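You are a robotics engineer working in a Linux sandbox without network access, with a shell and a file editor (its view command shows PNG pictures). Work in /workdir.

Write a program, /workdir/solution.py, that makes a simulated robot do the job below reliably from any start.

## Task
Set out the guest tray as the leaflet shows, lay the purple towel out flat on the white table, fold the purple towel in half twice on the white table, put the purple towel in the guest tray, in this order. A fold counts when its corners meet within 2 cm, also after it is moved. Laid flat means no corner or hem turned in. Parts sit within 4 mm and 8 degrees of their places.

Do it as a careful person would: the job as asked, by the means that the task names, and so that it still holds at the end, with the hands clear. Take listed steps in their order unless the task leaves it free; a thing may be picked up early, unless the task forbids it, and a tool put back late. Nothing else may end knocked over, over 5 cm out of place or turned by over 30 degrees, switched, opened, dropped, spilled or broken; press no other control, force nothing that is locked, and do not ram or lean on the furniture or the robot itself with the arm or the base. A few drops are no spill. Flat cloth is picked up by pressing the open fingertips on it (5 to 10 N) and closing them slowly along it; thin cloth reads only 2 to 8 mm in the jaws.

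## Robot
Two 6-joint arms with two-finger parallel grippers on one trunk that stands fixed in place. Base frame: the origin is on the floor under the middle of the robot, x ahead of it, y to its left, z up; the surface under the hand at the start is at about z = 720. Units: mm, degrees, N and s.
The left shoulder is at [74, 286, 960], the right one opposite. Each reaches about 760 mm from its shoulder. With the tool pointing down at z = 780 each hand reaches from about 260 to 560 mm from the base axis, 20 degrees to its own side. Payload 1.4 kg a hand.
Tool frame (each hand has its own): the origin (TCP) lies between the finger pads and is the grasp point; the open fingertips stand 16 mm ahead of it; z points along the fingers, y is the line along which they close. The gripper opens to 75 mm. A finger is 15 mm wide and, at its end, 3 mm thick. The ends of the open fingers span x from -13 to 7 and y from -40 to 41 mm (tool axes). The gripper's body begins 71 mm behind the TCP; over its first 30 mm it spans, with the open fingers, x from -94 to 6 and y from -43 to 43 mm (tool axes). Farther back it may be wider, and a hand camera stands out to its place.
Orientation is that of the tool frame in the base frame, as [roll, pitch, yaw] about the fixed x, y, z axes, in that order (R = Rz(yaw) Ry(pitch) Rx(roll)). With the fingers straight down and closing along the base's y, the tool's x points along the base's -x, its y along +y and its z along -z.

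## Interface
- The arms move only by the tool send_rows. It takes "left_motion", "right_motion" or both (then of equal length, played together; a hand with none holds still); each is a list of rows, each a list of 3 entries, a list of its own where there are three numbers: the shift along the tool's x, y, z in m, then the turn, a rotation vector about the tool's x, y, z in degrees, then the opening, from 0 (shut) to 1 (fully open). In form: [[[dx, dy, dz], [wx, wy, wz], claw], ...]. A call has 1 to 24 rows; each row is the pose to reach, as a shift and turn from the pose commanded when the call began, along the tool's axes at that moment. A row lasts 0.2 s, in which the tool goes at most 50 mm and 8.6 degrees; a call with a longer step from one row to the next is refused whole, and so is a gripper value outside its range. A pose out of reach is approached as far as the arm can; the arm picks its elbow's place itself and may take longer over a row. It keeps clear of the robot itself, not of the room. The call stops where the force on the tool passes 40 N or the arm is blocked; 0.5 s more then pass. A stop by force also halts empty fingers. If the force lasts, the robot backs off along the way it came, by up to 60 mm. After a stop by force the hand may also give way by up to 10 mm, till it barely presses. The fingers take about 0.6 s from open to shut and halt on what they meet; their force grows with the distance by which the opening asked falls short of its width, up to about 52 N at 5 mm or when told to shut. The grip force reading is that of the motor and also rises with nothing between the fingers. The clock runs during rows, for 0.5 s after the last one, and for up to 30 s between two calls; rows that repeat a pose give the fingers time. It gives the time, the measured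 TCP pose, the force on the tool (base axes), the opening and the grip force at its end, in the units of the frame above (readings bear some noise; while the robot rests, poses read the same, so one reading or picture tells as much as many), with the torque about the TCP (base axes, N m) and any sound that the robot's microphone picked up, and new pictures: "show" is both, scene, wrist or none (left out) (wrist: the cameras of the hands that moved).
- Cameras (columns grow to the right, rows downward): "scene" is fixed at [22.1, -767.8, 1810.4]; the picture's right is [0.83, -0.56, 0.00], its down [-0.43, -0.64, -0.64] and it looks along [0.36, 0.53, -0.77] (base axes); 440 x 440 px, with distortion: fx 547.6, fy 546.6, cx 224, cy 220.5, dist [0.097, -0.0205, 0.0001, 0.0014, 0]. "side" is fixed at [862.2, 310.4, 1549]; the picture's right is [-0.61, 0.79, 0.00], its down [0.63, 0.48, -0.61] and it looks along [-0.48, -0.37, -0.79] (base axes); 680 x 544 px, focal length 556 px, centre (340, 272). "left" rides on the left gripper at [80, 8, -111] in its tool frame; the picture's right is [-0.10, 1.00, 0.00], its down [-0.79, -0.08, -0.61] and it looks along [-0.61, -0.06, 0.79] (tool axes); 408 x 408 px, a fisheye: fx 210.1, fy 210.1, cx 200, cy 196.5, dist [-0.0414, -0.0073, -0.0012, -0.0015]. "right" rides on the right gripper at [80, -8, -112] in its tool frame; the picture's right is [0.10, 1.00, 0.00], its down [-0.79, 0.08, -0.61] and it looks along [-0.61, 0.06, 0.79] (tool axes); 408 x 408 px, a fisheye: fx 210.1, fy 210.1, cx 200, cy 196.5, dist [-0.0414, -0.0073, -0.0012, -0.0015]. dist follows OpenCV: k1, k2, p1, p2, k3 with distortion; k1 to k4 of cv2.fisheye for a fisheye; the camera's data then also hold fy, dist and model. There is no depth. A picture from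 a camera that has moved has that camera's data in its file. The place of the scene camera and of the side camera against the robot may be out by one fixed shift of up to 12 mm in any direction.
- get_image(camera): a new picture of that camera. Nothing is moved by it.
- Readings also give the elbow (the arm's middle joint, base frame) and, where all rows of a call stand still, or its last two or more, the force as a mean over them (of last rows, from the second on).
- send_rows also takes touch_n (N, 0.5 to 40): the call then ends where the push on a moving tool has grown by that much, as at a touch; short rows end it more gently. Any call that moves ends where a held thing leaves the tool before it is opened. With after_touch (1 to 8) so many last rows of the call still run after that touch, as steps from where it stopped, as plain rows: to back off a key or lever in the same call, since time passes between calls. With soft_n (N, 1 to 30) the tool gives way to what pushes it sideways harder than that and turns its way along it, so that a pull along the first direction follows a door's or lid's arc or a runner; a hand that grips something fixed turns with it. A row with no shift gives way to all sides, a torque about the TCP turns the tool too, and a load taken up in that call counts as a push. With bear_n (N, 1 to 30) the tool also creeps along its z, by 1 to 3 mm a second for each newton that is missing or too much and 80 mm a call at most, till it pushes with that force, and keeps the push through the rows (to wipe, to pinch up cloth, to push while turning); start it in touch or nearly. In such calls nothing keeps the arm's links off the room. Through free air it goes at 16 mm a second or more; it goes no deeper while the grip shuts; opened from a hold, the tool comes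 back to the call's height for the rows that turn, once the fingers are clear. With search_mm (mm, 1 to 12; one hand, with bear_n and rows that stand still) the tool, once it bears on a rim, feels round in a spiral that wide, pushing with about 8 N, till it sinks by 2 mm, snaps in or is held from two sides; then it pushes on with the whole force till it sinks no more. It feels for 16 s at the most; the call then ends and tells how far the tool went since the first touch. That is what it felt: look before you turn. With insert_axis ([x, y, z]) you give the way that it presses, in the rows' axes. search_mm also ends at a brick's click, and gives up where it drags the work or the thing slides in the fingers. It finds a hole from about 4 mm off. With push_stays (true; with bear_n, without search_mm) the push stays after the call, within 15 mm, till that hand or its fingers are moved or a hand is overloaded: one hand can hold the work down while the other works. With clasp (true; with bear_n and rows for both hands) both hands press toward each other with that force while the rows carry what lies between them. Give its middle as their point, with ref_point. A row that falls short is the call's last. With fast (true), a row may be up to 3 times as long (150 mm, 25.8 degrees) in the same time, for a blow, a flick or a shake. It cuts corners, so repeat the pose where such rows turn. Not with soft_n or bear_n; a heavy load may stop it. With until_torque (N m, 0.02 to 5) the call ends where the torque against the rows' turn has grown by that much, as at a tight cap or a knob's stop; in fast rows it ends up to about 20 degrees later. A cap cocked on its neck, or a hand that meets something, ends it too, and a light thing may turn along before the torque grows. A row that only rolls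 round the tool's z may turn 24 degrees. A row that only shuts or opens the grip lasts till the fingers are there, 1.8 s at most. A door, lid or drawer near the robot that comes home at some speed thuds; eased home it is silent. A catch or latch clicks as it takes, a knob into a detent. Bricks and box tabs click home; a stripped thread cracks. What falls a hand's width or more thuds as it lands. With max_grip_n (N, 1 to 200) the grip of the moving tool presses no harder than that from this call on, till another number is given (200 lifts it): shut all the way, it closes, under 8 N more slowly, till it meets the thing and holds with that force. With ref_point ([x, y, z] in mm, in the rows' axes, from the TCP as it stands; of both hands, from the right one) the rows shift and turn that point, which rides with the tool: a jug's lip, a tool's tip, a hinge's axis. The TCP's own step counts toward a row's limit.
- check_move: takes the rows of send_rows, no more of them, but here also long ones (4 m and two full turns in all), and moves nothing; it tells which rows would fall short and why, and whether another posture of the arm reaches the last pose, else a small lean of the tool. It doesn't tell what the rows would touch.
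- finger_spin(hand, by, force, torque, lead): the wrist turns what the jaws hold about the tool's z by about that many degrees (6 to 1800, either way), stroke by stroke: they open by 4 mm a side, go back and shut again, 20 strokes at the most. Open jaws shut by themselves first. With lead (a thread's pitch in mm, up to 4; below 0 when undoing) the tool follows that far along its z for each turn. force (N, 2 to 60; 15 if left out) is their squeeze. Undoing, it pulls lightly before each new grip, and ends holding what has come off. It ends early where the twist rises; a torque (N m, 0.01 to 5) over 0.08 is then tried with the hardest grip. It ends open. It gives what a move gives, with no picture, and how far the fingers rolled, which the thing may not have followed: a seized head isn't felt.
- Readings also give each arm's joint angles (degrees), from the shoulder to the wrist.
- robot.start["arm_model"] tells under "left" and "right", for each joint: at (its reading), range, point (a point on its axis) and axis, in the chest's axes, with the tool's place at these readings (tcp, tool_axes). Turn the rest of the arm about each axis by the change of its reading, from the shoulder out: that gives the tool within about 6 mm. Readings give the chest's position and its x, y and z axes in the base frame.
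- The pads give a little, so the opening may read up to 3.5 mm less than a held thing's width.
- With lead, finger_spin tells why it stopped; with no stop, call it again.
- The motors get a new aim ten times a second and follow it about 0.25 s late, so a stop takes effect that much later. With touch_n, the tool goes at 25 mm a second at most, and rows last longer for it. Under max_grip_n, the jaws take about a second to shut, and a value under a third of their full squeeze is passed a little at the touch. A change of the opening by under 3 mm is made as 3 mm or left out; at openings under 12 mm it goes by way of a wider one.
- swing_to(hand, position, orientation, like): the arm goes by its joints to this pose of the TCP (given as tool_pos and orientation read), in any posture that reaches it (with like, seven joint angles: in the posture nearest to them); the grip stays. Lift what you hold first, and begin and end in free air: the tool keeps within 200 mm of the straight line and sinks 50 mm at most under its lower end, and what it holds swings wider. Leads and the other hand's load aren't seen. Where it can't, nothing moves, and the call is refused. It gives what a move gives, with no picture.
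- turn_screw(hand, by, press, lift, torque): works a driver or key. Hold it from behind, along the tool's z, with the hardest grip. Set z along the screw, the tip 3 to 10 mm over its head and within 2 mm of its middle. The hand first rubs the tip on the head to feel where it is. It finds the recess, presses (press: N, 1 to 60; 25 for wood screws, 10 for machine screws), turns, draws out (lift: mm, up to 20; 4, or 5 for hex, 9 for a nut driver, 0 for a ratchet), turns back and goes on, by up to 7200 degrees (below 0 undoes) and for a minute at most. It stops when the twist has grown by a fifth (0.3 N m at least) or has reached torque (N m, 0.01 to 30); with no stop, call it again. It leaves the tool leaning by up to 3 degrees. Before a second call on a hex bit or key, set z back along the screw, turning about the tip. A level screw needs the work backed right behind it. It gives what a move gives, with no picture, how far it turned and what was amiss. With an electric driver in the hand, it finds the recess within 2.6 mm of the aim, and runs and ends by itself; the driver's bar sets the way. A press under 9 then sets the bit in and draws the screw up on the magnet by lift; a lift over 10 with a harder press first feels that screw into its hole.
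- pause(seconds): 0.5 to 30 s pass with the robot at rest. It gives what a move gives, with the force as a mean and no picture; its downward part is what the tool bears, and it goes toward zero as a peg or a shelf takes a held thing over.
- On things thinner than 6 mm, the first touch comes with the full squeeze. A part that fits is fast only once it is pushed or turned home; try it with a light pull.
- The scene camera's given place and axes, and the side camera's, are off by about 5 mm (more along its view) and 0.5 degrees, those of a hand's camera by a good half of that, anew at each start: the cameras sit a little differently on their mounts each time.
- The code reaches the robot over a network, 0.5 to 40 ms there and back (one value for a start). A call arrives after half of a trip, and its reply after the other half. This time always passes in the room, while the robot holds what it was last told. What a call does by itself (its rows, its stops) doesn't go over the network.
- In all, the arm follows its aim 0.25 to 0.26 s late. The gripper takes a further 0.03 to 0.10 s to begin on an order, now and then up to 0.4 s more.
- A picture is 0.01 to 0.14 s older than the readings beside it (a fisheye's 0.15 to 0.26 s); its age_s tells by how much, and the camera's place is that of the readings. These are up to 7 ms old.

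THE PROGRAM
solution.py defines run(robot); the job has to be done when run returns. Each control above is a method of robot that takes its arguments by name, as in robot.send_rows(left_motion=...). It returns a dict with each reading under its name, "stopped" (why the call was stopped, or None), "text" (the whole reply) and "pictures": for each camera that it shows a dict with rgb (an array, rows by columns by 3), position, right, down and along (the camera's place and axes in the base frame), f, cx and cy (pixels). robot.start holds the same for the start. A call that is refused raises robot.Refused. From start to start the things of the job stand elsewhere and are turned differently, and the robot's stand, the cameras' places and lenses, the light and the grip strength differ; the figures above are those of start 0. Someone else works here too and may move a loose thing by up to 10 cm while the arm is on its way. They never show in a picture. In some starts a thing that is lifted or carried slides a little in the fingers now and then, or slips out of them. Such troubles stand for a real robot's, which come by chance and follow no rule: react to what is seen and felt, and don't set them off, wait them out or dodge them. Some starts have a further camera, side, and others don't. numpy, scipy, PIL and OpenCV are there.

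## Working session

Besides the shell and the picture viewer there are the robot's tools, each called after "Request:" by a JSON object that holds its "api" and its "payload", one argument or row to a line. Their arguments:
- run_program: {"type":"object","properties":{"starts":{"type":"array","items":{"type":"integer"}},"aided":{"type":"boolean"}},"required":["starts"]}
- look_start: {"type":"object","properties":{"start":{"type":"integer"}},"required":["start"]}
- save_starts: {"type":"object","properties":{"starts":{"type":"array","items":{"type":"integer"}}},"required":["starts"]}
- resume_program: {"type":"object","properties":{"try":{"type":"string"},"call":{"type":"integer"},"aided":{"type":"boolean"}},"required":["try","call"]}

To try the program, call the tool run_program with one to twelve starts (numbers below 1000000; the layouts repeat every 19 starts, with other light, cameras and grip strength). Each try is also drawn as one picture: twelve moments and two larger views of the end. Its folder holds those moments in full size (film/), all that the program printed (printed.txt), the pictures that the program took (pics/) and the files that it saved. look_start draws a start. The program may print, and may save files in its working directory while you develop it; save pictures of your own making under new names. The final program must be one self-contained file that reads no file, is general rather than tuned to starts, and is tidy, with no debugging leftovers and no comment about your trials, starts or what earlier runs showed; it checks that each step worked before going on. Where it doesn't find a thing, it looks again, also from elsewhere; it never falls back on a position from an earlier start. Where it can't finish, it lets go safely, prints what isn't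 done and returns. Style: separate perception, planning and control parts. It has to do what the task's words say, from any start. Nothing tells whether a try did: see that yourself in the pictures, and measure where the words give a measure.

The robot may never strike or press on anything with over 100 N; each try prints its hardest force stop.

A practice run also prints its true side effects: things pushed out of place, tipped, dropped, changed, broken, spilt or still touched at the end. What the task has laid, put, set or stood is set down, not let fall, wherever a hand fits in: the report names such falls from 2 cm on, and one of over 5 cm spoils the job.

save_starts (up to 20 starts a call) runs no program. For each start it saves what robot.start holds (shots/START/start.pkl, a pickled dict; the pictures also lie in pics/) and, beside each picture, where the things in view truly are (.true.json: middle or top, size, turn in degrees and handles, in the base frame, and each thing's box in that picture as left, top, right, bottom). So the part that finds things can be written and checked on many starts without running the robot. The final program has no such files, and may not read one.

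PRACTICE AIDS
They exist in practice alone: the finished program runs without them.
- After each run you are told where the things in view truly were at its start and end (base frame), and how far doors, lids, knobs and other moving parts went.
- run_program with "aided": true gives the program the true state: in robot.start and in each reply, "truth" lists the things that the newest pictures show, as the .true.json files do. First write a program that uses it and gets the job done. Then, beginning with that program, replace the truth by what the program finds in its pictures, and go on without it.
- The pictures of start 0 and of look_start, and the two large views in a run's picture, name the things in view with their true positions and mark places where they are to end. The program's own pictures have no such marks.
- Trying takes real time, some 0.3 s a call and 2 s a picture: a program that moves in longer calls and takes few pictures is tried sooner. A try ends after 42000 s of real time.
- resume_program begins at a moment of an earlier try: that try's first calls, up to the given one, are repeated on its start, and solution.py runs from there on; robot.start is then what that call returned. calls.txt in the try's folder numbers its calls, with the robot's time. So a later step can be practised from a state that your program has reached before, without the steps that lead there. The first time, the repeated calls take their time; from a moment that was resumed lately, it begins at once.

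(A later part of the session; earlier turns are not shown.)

```bash
cd /workdir && cat src/l_parts.py src/i0_part_plan.py
```

```text
# =============================================================================
# The job: setting out the tray
# =============================================================================

GRIP_FORCE = 20.0
FEATHER_PRESS = 0.5
SLIDE_MARGIN = 25.0
MOST_TROUBLES = 14
MOST_MOVES = 26
# Hand poses from which to look: x and y from the board's middle, z and yaw.
OVER_BOARD = ((10, -180, 955, 0), (0, -170, 945, -80), (20, -40, 945, 0), (90, -150, 940, -20), (0, -290, 955, -30),
              (10, 120, 945, 30), (-40, -60, 930, -70))
OVER_SEATS = ((20, -20, 935, 0), (20, -50, 925, -70), (70, -10, 925, 20)) + OVER_BOARD
# Shifts from the seen middle of a seat with which a part is tried in it.
SEAT_TRIES = [vec(0, 0, 0)] * 2 + [at_height(direction(137.5 * k) * (0.8 + 0.15 * k), 0) for k in range(9)]


class TrayWork:
    """The right hand sets the parts on their seats in the leaflet's order.

    `placed` are the parts that were seen to sit there, `load` is the one in the fingers, and `held` its pose there.
    `failed` are the hand's poses in grasps that did not work, `doubted` the parts that had to be set again.
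    """

    def __init__(self, body, scene):
        self.scene, self.arm = scene, body.right
        self.parts, self.placed, self.failed, self.doubted = leaflet_parts(), [], [], []
        self.load = self.held = None

    @property
    def loose(self):
        return [part for part in self.parts if part not in self.placed]

    def set_out(self):
        moves = 0
        for _ in range(MOST_TROUBLES):
            try:
                self.survey(OVER_BOARD if self.loose else OVER_SEATS)
                if not self.loose:
                    break
                while self.loose and moves < MOST_MOVES:
                    moves += 1
                    self.move_part(self.loose[0])
            except Trouble as trouble:
                print(f"Trying again: {trouble}.")
                trace("TROUBLE", trouble)  #dev
                self.let_go()
        if self.loose:
            raise Trouble("these aren't in their places: " + ", ".join(part.name for part in self.loose))

    # Looking

    def sight(self):
        sight = PartSight(self.scene.look(self.arm), self.scene, self.parts)
        for part in self.placed:
            part.pose = self.seat_of(part)
        return sight

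    def seat_of(self, part):
        return self.scene.tray @ Pose(part.seat)

    def on_seat(self, part, pose, aside, rise):
        """Whether a part at this pose is no more than so far beside its seat and above it."""
        off, middle = self.seat_of(part).inverse() @ pose, UP * part.shape.height / 2
        shift = off.outward(middle) - middle
        trace("  seat", part.name, shift * 10, round(tilt_of(off), 1), round(wrap(off.yaw, 180)))  #dev
        return norm(shift[:2]) < aside and shift[2] < rise and (part.shape.round or abs(wrap(off.yaw, 180)) < 1.5 * aside)

    def survey(self, viewpoints):
        """Finds the parts anew, from as many viewpoints as that takes. What bears a placed part is in its place too."""
        bases = [part.base for part in self.placed]
        missing, sights = sorted((part for part in self.parts if part not in bases), key=lambda part: part.hue is None), []
        for x, y, z, yaw in viewpoints:
            self.travel(in_reach(self.arm.model, self.scene.board.outward((x, y, z)), yaw), opening=0)
            sights.append(self.sight())
            for part in list(missing) if len(sights) > 1 else ():
                pose = locate(part, sights[-3:], 30.0 if part in self.placed else 12.0)
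                if pose is not None:
                    missing.remove(part)
                    part.pose = pose
                    if part in self.placed and not self.on_seat(part, pose, 9.0, 9.0):
                        self.placed.remove(part)
            if not missing or (len(sights) > 3 and all(part in self.placed for part in missing)):
                return
        raise Trouble("these aren't found: " + ", ".join(part.name for part in missing))

    def watch(self, wanted):
        """Keeps up with the loose parts; tells how far the wanted one is from where it was thought to be."""
        sight, before = self.sight(), wanted.pose
        for part in self.loose:
            seen = sight.near(part, part.pose)
            if not seen.sure and seen.in_sight > 60:
                trace("  lost", part.name, seen.agreeing, seen.in_sight)  #dev
                seen = next((found for found in sight.standing(part) if found.sure and sight.vacant(part, found.pose)), seen)
            if seen.sure:
                part.pose = seen.pose
            elif part is wanted:
                raise Trouble(f"the {part.name} isn't where it was")
        trace("  watch", wanted.name, (wanted.pose.p - before.p) * 10, part=wanted)  #dev
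        return norm(before.step_to(wanted.pose) * vec(1, 1, 1, 0.5, 0.5, 0.5))

    def see_load(self):
        """Sees how the fingers have their load; gives how far the arm's model has it from where the picture does."""
        seen = self.sight()
        found = seen.in_fingers(self.load, self.held)
        if found.sure:
            self.held = seen.view.hand.inverse() @ found.pose
        self.load.pose = seen.view.hand @ self.held
        bias = (self.arm.pose @ self.held).p - self.load.pose.p
        trace("  load", found.agreeing, found.in_sight, self.held.p * 10, "bias", bias * 10, part=self.load)  #dev
        return bias

    # Moving

    def heed(self, ended, goal):
        """Makes sure that a move has got to its goal, or as good as there."""
        if ended and "left the tool" in ended and self.load:
            name, self.load = self.load.name, None
            raise Trouble(f"the {name} has slipped out of the fingers")
        if ended and not ("out of reach" in ended and norm(self.arm.pose.p - goal.p) < 10):
            raise Trouble(f"a move of the right hand ended early ({ended})")

    def go(self, *waypoints, **options):
        self.heed(self.arm.move(*waypoints, **options), waypoints[-1])

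    def ease_to(self, goal, **options):
        self.heed(self.arm.ease_to(goal, **options), goal)

    def way_to(self, goal, opening=0.0):
        """Poses that lead there over all that is in the way."""
        points = hand_points(max(self.arm.width, opening))
        if self.load:
            points = np.vstack([points, self.held.outward(part_points(self.load.shape))])
        around = Surroundings(self.scene, [part for part in self.parts if part is not self.load])
        return around.way_over(self.arm.model, points, self.arm.pose, goal, SLIDE_MARGIN)

    def travel(self, goal, opening=None):
        self.go(*self.way_to(goal, opening or 0.0), opening=opening, stride=30, dwell=2)

    def reaches(self, hand):
        return self.arm.can_reach(*self.way_to(hand.shifted(UP * 60)), hand.shifted(vec(-5, 0, -3)))

    # Handling a part

    def around(self, part):
        return Surroundings(self.scene, others_of(part, self.parts))

    def plan(self, part, aside=False):
        """The grasp that takes the part to its seat, or else to a free spot where it can be taken better."""
        around, doubtful = self.around(part), []
        spots = around.free_spots(part) + around.lying_spots(part, self.arm.model.base)
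        for target in spots if aside else [self.seat_of(part)] + spots:
            for grasp in plan_grasps(part, target, self.arm.model, around, crosswise=target in spots)[:20]:
                hand = part.pose @ grasp.grip
                untried = all(norm(hand.step_to(other)) > 12 for other in self.failed)
                if untried and self.reaches(hand) and (tilt_of(part.pose) < 12 or self.reaches(grasp.target @ grasp.grip)):
                    trace("plan", part.name, "hand", round(swing_of(self.arm.model, hand)), round(lean_of(hand)), grasp.opening, "to", target.p, round(tilt_of(target)), len(doubtful))  #dev
                    return grasp
                doubtful.append(grasp)
        trace("plan doubtful", part.name, len(doubtful))  #dev
        return doubtful[len(self.failed) % min(len(doubtful), 3)] if doubtful else None

    def make_room(self, part):
        """Sets aside the nearest thing that keeps the fingers from this part."""
        points = part.pose.outward(part_points(part.shape))
        bases = [other.base for other in self.placed]
        gaps = {other: other.shape.distance(other.pose.inward(points)).min() - other.shape.height / 4
                for other in others_of(part, self.parts) if other not in bases}
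        for other in sorted(gaps, key=gaps.get):
            if gaps[other] < 40 and self.plan(other, aside=True):
                self.placed = [placed for placed in self.placed if placed is not other]
                return self.move_part(other, aside=True)
        raise Trouble(f"the fingers have no room at the {part.name}")

    def move_part(self, part, aside=False):
        grasp = self.approach(part, aside)
        if grasp is None:
            return self.make_room(part)
        self.take(part, grasp)
        self.failed.pop()
        self.go(self.arm.pose.shifted(UP * 25), stride=10)
        if norm(grasp.target.p - self.seat_of(part).p) > 5:
            self.set_aside(grasp.target)
        else:
            self.insert(part)
            self.check_seat(part)

    def approach(self, part, aside):
        """Brings the open fingers just over the part, wherever it is by then; None if they have no room there."""
        for _ in range(4):
            grasp = self.plan(part, aside)
            if grasp is None:
                return None
            self.failed.append(part.pose @ grasp.grip)
            top = part.pose.outward(part_points(part.shape))[:, 2].max()
            self.travel(at_level(part.pose @ grasp.grip, max(top + 45, 835)), opening=grasp.opening)
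            if self.watch(part) < 8:
                self.go(at_level(part.pose @ grasp.grip, top + FINGERTIP + 8), stride=20, dwell=2)
                if self.watch(part) < 6:
                    return grasp
            self.failed.pop()
        raise Trouble(f"the {part.name} doesn't stay in one place")

    def take(self, part, grasp):
        arm, goal = self.arm, part.pose @ grasp.grip
        arm.settle(at_level(goal, arm.pose.p[2]), tries=2)
        if arm.move(goal, touch_n=7.0) and arm.pose.p[2] > goal.p[2] + 4:
            raise Trouble(f"the fingers met something at the {part.name}")
        arm.settle(goal, tries=2)
        arm.jaws(0, max_grip_n=GRIP_FORCE)
        if not -3.5 < arm.width - grasp.width < 2.5:
            raise Trouble(f"the {part.name} isn't in the fingers")
        self.load, self.held = part, Pose(-goal.inward(arm.pose.p) * vec(1, 0, 1)) @ grasp.grip.inverse()
        trace("shut", arm.width, goal.inward(arm.pose.p) * 10, part=part)  #dev

    def over(self, target, height):
        """The hand's pose that has the load so high over the target, turned about its axis as it is now."""
        spin = (target.inverse() @ self.load.pose).yaw
        spin = spin if self.load.shape.round else 180.0 * round(spin / 180)
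        return (target @ on_floor((0, 0), spin) @ self.held.inverse()).shifted(UP * height)

    def bring(self, target, height):
        """Takes the load to so high over the target."""
        choices = [pose @ self.held.inverse() for _, pose in spins(self.load, target, self.held, self.arm.model, self.around(self.load))]
        choices = choices or [self.over(target, 0.0)]
        self.travel(next((hand for hand in choices if self.reaches(hand)), choices[0]).shifted(UP * height))
        self.see_load()

    def sink(self, target, height, **options):
        """Lowers the load toward this height over the target, with no more than a light push; gives the height reached."""
        goal = self.over(target, height)
        ended = self.arm.move(goal, dwell=2, press=FEATHER_PRESS, touch_n=14.0, **options)
        if ended and "as much as was asked" not in ended:
            self.heed(ended, goal)
        reached = (self.arm.pose @ self.held).p - target.p
        trace("down", reached[2], reached[:2] * 10, self.arm.force)  #dev
        return reached[2]

    def set_aside(self, spot):
        self.bring(spot, SLIDE_MARGIN)
        self.sink(spot, -6.0, stride=5)
        self.release()

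    def insert(self, part):
        """Lowers the part into its seat. Where it stays on the rim, it is lifted and tried again."""
        rim = part.depth
        self.bring(self.seat_of(part), rim + SLIDE_MARGIN)
        self.ease_to(self.over(self.seat_of(part), max(rim + 5, 15)), tries=1)
        for shift in SEAT_TRIES:
            shift = shift + self.see_load()
            seat = self.seat_of(part).shifted(shift + (part.shape is DISH) * unit(part.pose.p - self.arm.pose.p) * vec(0.7, 0, 0))
            self.ease_to(self.over(seat, rim + 3))
            self.arm.picture(), trace("hover", part=part)  #dev
            height = self.sink(seat, rim - 8, stride=4)
            if part.shape is DISH and height < rim - 0.5:
                if self.jiggle(seat) < 1.5:
                    return self.release()
            elif height < max(rim - 4, rim / 2):
                self.sink(seat, -3.0, stride=5)
                return self.release()
            self.go(self.over(seat, max(rim + 6, 15)), dwell=2, press=0)
        raise Trouble(f"the {part.name} doesn't go into its place")

    def jiggle(self, seat):
        """Slides the dish to and fro under a light push, so that a side that is still on the rim drops in."""
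        goal = self.over(seat, -3.0)
        across, back = seat.R[:, 1], seat.R[:, 0] * np.sign(seat.inward(goal.p)[0])
        strokes = [goal.shifted(shift) for shift in (4 * across, -4 * across, 0 * across, 4 * back, back) for _ in range(2)]
        self.go(*strokes, stride=3, dwell=1, press=2 * FEATHER_PRESS)
        reached = (self.arm.pose @ self.held).p - seat.p
        trace("jiggled", reached[2], reached[:2] * 10, self.arm.force)  #dev
        return reached[2]

    def release(self):
        arm, part = self.arm, self.load
        part.pose, self.load = arm.pose @ self.held, None
        arm.jaws(min(arm.width + 14.5, FULL_OPENING))
        trace("open", arm.width, part=part)  #dev
        self.go(arm.stand.shifted(UP * 48), stride=12, dwell=2, press=0)

    def check_seat(self, part):
        """A shallow seat, or a doubt, takes a second look from another side."""
        sights, leeway = [self.sight()], max(self.doubted.count(part) - 1, 0)

        def sits():
            level = part.shape is not DISH or tilt_of(seen.pose) < 2.3 + leeway
            return self.on_seat(part, seen.pose, 4.0 + leeway, part.depth / 2 - 1.0 + leeway) and level

        seen = fit_part(sights, part, part.pose, RESTING, (8, 5, 3, 2, 2))
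        if part.depth < 8 or not (seen.sure and sits()):
            yaw = 5.0 if abs(swing_of(self.arm.model, self.arm.pose)) > 40 else -80.0
            self.travel(in_reach(self.arm.model, (max(part.pose.p[0], 300), part.pose.p[1], 880), yaw))
            seen = fit_part(sights + [self.sight()], part, part.pose, RESTING, (8, 5, 3, 2, 2))
        trace("check", seen.agreeing, seen.in_sight, part=part)  #dev
        if seen.sure and not sits():
            part.pose = seen.pose
            self.doubted.append(part)
            raise Trouble(f"the {part.name} doesn't sit in its place")
        self.placed.append(part)

    def let_go(self):
        """Sets down what is still in the fingers, on the board if it can, and takes the hand up."""
        arm = self.arm
        if self.load and arm.width > self.load.shape.grip_width / 2:
            try:
                self.set_aside(self.around(self.load).free_spots(self.load)[0])
            except Trouble:
                if self.load:
                    arm.move(at_level(arm.pose, TABLE), touch_n=5.0)
        self.load = None
        arm.jaws(min(arm.width + 12, FULL_OPENING))
        arm.move(at_level(arm.pose, max(arm.pose.p[2], 860)), stride=15, press=0)


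# =============================================================================
# Planning: the parts
# =============================================================================

MOST_LEAN = 62.0


def hand_points(opening):
    """Points over the fingers, the gripper's body and its camera, in the tool frame."""
    points = []
    for z in np.arange(FINGERTIP, -66.0, -6.0):
        back = min(np.interp(-z, -FINGER_Z, FINGER_BACK_X), -12.0)
        thick = max(np.interp(-z, -FINGER_Z, FINGER_OUTER_Y), 3.0)
        points += [(x, side * (opening / 2 + y), z) for x in np.linspace(back, FINGER_FRONT_X - 2, 3 + int(-back / 14))
                   for y in (0, thick) for side in (1, -1)]
    points += [(x, y, -71) for x in np.linspace(-94, 10, 8) for y in np.linspace(-50, 50, 7)]
    points += [(x, y, -94) for x in np.linspace(30, 105, 6) for y in np.linspace(-30, 30, 5)]
    points += [(-94, y, z) for y in np.linspace(-45, 45, 5) for z in np.arange(-91, -200, -20)]
    points += [(x, y, -160) for x in (-40, 20, 105) for y in (-50, 0, 50)]
    return np.array(points, float)


def part_points(shape):
    return np.vstack([shape.contour(z, step=30.0) for z in np.linspace(0, shape.height, 4)])


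def clear_of_trunk(hand):
    """How far the gripper keeps in front of the robot's trunk, with room to turn."""
    points = hand.outward([(x, y, z) for x in (-94, 105) for y in (-42, 42) for z in (-90, -200)])
    return np.maximum(points[:, 0] - 178, np.abs(points[:, 1]) - 470).min()


def clear_of_pedestal(hand):
    """How far the gripper keeps off the block that the trunk stands on."""
    x, y, z = hand.outward([(x, y, z) for x in (-76, 8) for y in (-59, 59) for z in (-71, -110)]
                           + [(x, 0, z) for x in (50, 85) for z in (-105, -140)] + [(0, -40, 10), (0, 40, 10)]).T
    return np.max([x - 170, np.abs(y) - 470, z - 875], axis=0).min()


def swing_of(model, hand):
    """The hand's yaw, counted through the middle of the range of its wrist."""
    outward = heading(hand.p - model.base)
    return outward + wrap(heading(hand.R[:, 1]) - 90 - outward)


def way_between(model, start, goal):
    """Poses from start to goal that turn the hand the way that its wrist can, and keep it clear of the trunk."""
    swing = swing_of(model, goal) - swing_of(model, start)
    unswung = Pose(goal.p, turn(UP * -swing) @ goal.R)
    count = 1 + int(max(abs(swing) / 20, norm(start.step_to(unswung)[3:]) / 20, norm(goal.p - start.p) / 60))
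    poses = [start.blend(unswung, k / count).nudged(np.r_[0, 0, 0, UP * swing * k / count]) for k in range(1, count)]
    return [pose.shifted(vec(max(-clear_of_trunk(pose), 0), 0, 0)) for pose in poses] + [goal]


class Surroundings:
    """What the right hand and its load have to keep clear of."""

    def __init__(self, scene, parts):
        self.board, self.tray = scene.board, scene.tray
        self.things = standing_solids(scene.tray, parts)
        self.solids = self.things + [
            (scene.board.shifted(UP * (TABLE - 100)), Solid(BOARD_HALF + 500, 0.0, 100.0)),
            (scene.board.shifted(UP * TABLE), Solid(BOARD_HALF, 0.0, BOARD - TABLE)),
            (scene.tray.shifted(UP * BOARD), Solid(TRAY_HALF, 0.0, TRAY_FLOOR - BOARD))]
        self.solids += [(scene.tray @ on_floor(ring, z=TRAY_FLOOR), Solid((radius, radius), radius, 14.0))
                        for ring, radius in [(ring, 19.4) for ring in BOTTLE_RINGS] + [(JAR_RING, 28.2)]]
        self.solids.append((scene.tray @ on_floor(DISH_FRAME, z=TRAY_FLOOR), Solid(DISH_FRAME_HALF, 0.0, 4.0)))

    def distance(self, points):
        return min(solid.distance(pose.inward(points)).min() for pose, solid in self.solids)

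    def gap(self, points):
        """The least distance of these points from the things, and from the leaflet that leans behind the board."""
        x, _, z = self.board.inward(points).T
        return min((BOARD_HALF[0] + 15 + 0.5 * np.maximum(z - TABLE, 70) - x).min(), self.distance(points))

    def way_over(self, model, points, start, goal, margin):
        """Poses that take these points on the hand up, across at the least height that clears all, and down."""
        way = [at_level(pose, 0.0) for pose in [start] + way_between(model, start, goal)]
        swept = np.vstack([a.blend(b, share).outward(points) for a, b in zip(way, way[1:]) for share in np.linspace(0, 1, 6)])
        z = min(start.p[2], goal.p[2])
        while z < 930 and self.distance(swept + UP * z) < margin:
            z += 5
        across = [at_level(pose, z) for pose in way]
        return [at_level(start, max(z, start.p[2]))] + across[1:-1] + [at_level(goal, max(z, goal.p[2])), goal]

    def free_spots(self, part):
        """Places away from where it is now where a part can be set aside, the roomiest first."""
        def crowding(spot):
            room = min(solid.distance(pose.inward(spot.p + UP * 12)) for pose, solid in self.things)
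            return abs(spot.p[0] - 380) / 20 - min(room, 100.0) + max(100 - norm(spot.p - part.pose.p), 0) * upright

        upright = tilt_of(part.pose) < 40
        spots = [self.board @ on_floor((x, y), z=BOARD) for x in range(-90, 130, 20) for y in range(-200, -110, 20)]
        spots += [self.tray @ on_floor((x, y), z=TRAY_FLOOR) for x in range(-70, 90, 35) for y in (35, 70)]
        if part.hue is not None:
            spots += [self.board @ on_floor((x, -305), z=TABLE) for x in range(-70, 90, 35)]
        return sorted(spots, key=crowding)[:9:3]

    def lying_spots(self, part, shoulder):
        """Poses to lay a toppled part down in, its top toward the shoulder: from there the hand can stand it up."""
        lying = Pose(vec(-part.shape.height / 2, 0, part.shape.half[0]), turn([0, 90, 0]))
        spots = [Pose(spot.p) @ on_floor((0, 0), heading(shoulder - spot.p) + askew) @ lying
                 for spot in self.free_spots(part)[:2] for askew in (0, 35, -35, 70, -70)]
        return [spot for spot in spots if tilt_of(part.pose) > 40 and norm(spot.R[:, 2] - part.pose.R[:, 2]) + norm(spot.p - part.pose.p) / 100 > 0.5]


@dataclass
class Grasp:
    """How the hand takes a part, in the part's frame, how wide it is there, with which opening, and where the part is to be set."""

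    grip: Pose
    width: float
    opening: float
    target: Pose


def handling_cost(model, hand, gap):
    """What speaks against a pose of the hand that leaves this gap; infinite if it is ruled out."""
    if gap < 1.5 or clear_of_pedestal(hand) < -10 or lean_of(hand) > MOST_LEAN:
        return math.inf
    room = min(model.room(hand), model.room(hand.shifted(UP * 80)))
    if room < 3:
        return math.inf
    askew = abs(swing_of(model, hand) - heading(hand.p - model.base))
    return 60 / (gap + 0.5) + 25 / room + askew / 60 + lean_of(hand) / 8 + max(8 - clear_of_pedestal(hand), 0) / 2


def spins(part, target, held, model, others):
    """(cost, pose) of the ways to turn a part that is held like this when it is set on the target, the best first."""
    points, choices = hand_points(release_opening(part)), []
    for spin in np.arange(0.0, 360.0, 15.0 if part.shape.round else 180.0):
        pose = target @ on_floor((0, 0), spin)
        hand = pose @ held.inverse()
        if abs(hand.R[2, 1]) < 0.25:
            choices.append((handling_cost(model, hand, min(others.gap(hand.outward(points)), 14.0)), pose))
    return sorted((choice for choice in choices if choice[0] < math.inf), key=lambda choice: choice[0])


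def release_opening(part):
    return min(part.shape.grip_width + 13.0, FULL_OPENING)


def grips(part, crosswise):
    """(grip, width) of the ways to take a part; with `crosswise` also those that won't do at its seat.

    A hold is a point so far up from the shape's grip that lies so far ahead of the TCP.
    """
    shape, tilt = part.shape, tilt_of(part.pose)
    leans = (0, 8, -8, 16, -16, 24, -24, 32) if tilt < 12 else (0, 15, -15, 30, -30, 45, -45, 60, -60, 75, -75, 90, -90, 105, -105)
    if shape.height < 50:
        holds = [(-9, 9)]
    else:
        holds = [(0, 0)] if tilt < 40 else [(0, 0), (0, 9), (-16, 9), (14, 9), (-32, 11), (0, 13)]
    for lean in leans:
        for up, back in holds:
            for yaw in np.arange(0.0, 360.0, 15.0) if shape.round else (90.0, -90.0):
                for end in (0.0, 180.0) if shape is DISH else (0.0,):
                    grip = Pose(shape.grip + UP * up, hand_axes(yaw, lean)) @ Pose(UP * -back)
                    yield on_floor((0, 0), end) @ grip, shape.grip_width
        if crosswise and shape is SOAP:
            yield from [(Pose(shape.grip, hand_axes(yaw, lean)), 2 * shape.half[1]) for yaw in (0.0, 180.0)]


def plan_grasps(part, target, model, others, crosswise):
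    """The grasps that leave room both where the part is and at the target, the roomiest first."""
    shape, choices, at_target = part.shape, [], {}
    for grip, width in grips(part, crosswise):
        hand = part.pose @ grip
        kind = tuple(np.round(np.r_[grip.R[2], grip.p[2]], 2)) if shape.round else len(at_target)
        if abs(hand.R[2, 1]) > 0.2 or lean_of(hand) > MOST_LEAN or at_target.get(kind) == []:
            continue
        openings = [opening + width - shape.grip_width for opening in shape.openings]
        gaps = [min(others.gap(hand.outward(hand_points(opening))), (opening - width) / 2) for opening in openings]
        shut = others.gap(hand.outward(hand_points(width))) if max(gaps) > 1.5 else 0.0
        cost = handling_cost(model, hand, min(max(gaps), 2 * shut))
        if cost < math.inf and kind not in at_target:
            at_target[kind] = spins(part, target, grip.inverse(), model, others)
        if cost < math.inf and at_target[kind]:
            choices.append((cost + at_target[kind][0][0], Grasp(grip, width, openings[int(np.argmax(gaps))], at_target[kind][0][1])))
    return [grasp for _, grasp in sorted(choices, key=lambda choice: choice[0])]
```

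```bash
cd /workdir && for r in 032 033 035 036 039 040 041; do echo $r $(cat runs/${r}_start*/out.txt | grep -a '^   #' | sed -E 's/^ +#[0-9]+ t=[0-9.]+ //; s/[0-9.]+/N/g' | cut -c1-90 | sort | uniq -c | sort -rn | head -4 | tr '\n' ';'); done; grep -a -B1 -A1 '^   #' runs/04[01]_start*/out.txt | cut -c1-220 | head -30
```

```text
032
033
035 13 stopped in row N (left hand): the held thing left the tool; the commanded pose is now the ;
036 3 ["right hand out of reach, approached as far as the arm can:row N (row N: the arm would m; 2 stopped in row N (left hand): the held thing left the tool; the commanded pose is now the ;
039 65 ['left hand out of reach, approached as far as the arm can:row N (row N: the arm would me; 11 ['right hand out of reach, approached as far as the arm can:row N (row N: the arm would m;
040 11 ['right hand out of reach, approached as far as the arm can:row N (row N: the arm would m; 9 ['left hand out of reach, approached as far as the arm can:row N (row N: the arm would me; 1 ["right hand out of reach, approached as far as the arm can:row N (row N: the arm would m;
041
runs/040_start135/out.txt-#41 t=62 w=235 TOWEL FLAT [[627, 53, 727], [633, 319, 723], [221, 320, 725], [217, 43, 723]] sides [266 412 277 410] top 728.0 open 1.0
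runs/040_start135/out.txt:   #43 t=70.0  ["right hand out of reach, approached as far as the arm can:row 10 (row 10: the arm would meet the robot's body; short by 5.0 mm a"]
runs/040_start135/out.txt-#44 t=70 w=252 corner [224,46] [227,52] TRUE [[627,53,727],[633,319,723],[221,320,725],[217,43,723]] 1.0
--
runs/040_start137/out.txt-use C30
runs/040_start137/out.txt:   #142 t=212.7  ['right hand out of reach, approached as far as the arm can:row 8 (row 8: the arm would meet the other arm; short by 29.0 mm and 3']
runs/040_start137/out.txt:   #143 t=213.5  ['right hand out of reach, approached as far as the arm can:row 1 (row 1: the arm would meet the other arm; short by 38.0 mm and 3']
runs/040_start137/out.txt:   #144 t=214.3  ['left hand out of reach, approached as far as the arm can:row 1 (row 1: the arm would meet the other arm; short by 7.0 mm and 1.', 'right hand out of reach, approached as far a
runs/040_start137/out.txt:   #145 t=215.1  ['left hand out of reach, approached as far as the arm can:row 1 (row 1: the arm would meet the other arm; short by 7.0 mm and 0.', 'right hand out of reach, approached as far a
runs/040_start137/out.txt-#145 t=215 w=1792 touched [480,174,753] [1,0,1] | [319,66,836] [0,-1,0] |
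runs/040_start137/out.txt:   #146 t=215.9  ['left hand out of reach, approached as far as the arm can:row 1 (row 1: the arm would meet the other arm; short by 7.0 mm and 1.', 'right hand out of reach, approached as far a
runs/040_start137/out.txt-#146 t=216 w=1796 pressed [478,175,749] [1,-1,1] | [314,83,830] [-1,-2,-1] |
runs/040_start137/out.txt:   #147 t=216.7  ['left hand out of reach, approached as far as the arm can:row 1 (row 1: the arm would meet the other arm; short by 9.0 mm and 1.', 'right hand out of reach, approached as far a
runs/040_start137/out.txt-#147 t=217 w=1800 pressed [479,175,749] [0,0,0] | [312,104,821] [-1,-3,0] |
runs/040_start137/out.txt:   #148 t=217.4  ['left hand out of reach, approached as far as the arm can:row 1 (row 1: the arm would meet the other arm; short by 11.0 mm and 1', 'right hand out of reach, approached as far a
runs/040_start137/out.txt-#148 t=217 w=1804 pressed [478,175,748] [0,0,0] | [313,105,822] [0,-3,0] |
runs/040_start137/out.txt:   #150 t=220.9  ['right hand out of reach, approached as far as the arm can:row 2 (row 2: the arm would meet the other arm; short by 4.0 mm and 1.']
runs/040_start137/out.txt-#151 t=221 w=1875 held [330,100,810] 0.0 [454,178,741] 7.6 [0,0,0] [2,2,-1] TRUE [[468,202,746],[480,205,723],[469,213,735],[474,201,736]] 0.26
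runs/040_start137/out.txt:   #152 t=224.6  ['left hand out of reach, approached as far as the arm can:row 15 (row 15: the arm would meet the other arm; short by 5.0 mm and ']
runs/040_start137/out.txt-#154 t=225 w=1969 over [332,45,945] 0.0 [450,89,910] 7.6 [-2,1,-1] [0,-1,-1] TRUE [[461,113,915],[530,141,749],[458,124,906],[466,115,902]] 0.14
runs/040_start137/out.txt:   #155 t=225.7  ['left hand out of reach, approached as far as the arm can:row 1 (row 1: the arm would meet the other arm; short by 13.0 mm and 1']
runs/040_start137/out.txt-#156 t=226 w=1994 down [330,49,928] 0.0 [450,88,909] 7.6 [-2,2,-2] [0,1,1] TRUE [[461,112,914],[517,139,745],[458,124,905],[466,115,901]] 0.14
--
runs/040_start137/out.txt-#160 t=232 w=2121 spread [464,180,727] [-4,0,4] | [356,177,726] [6,-4,8] |
runs/040_start137/out.txt:   #163 t=235.6  ['right hand out of reach, approached as far as the arm can:row 3 (row 3: the arm would meet the other arm; short by 30.0 mm and 0']
runs/040_start137/out.txt:   #164 t=236.3  ['right hand out of reach, approached as far as the arm can:row 1 (row 1: the arm would meet the other arm; short by 28.0 mm and 3']
runs/040_start137/out.txt:   #165 t=239.5  ['left hand out of reach, approached as far as the arm can:row 13 (row 13: the arm would meet the other arm; short by 11.0 mm and']
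runs/040_start137/out.txt-#166 t=240 w=2168 survey [[558,84],[478,223],[406,138],[402,10]] [173,111] [128,160] TRUE [[476,216,731],[554,113,723],[489,200,723],[477,208,726]] 0.21
--
runs/040_start138/out.txt-use C45
```

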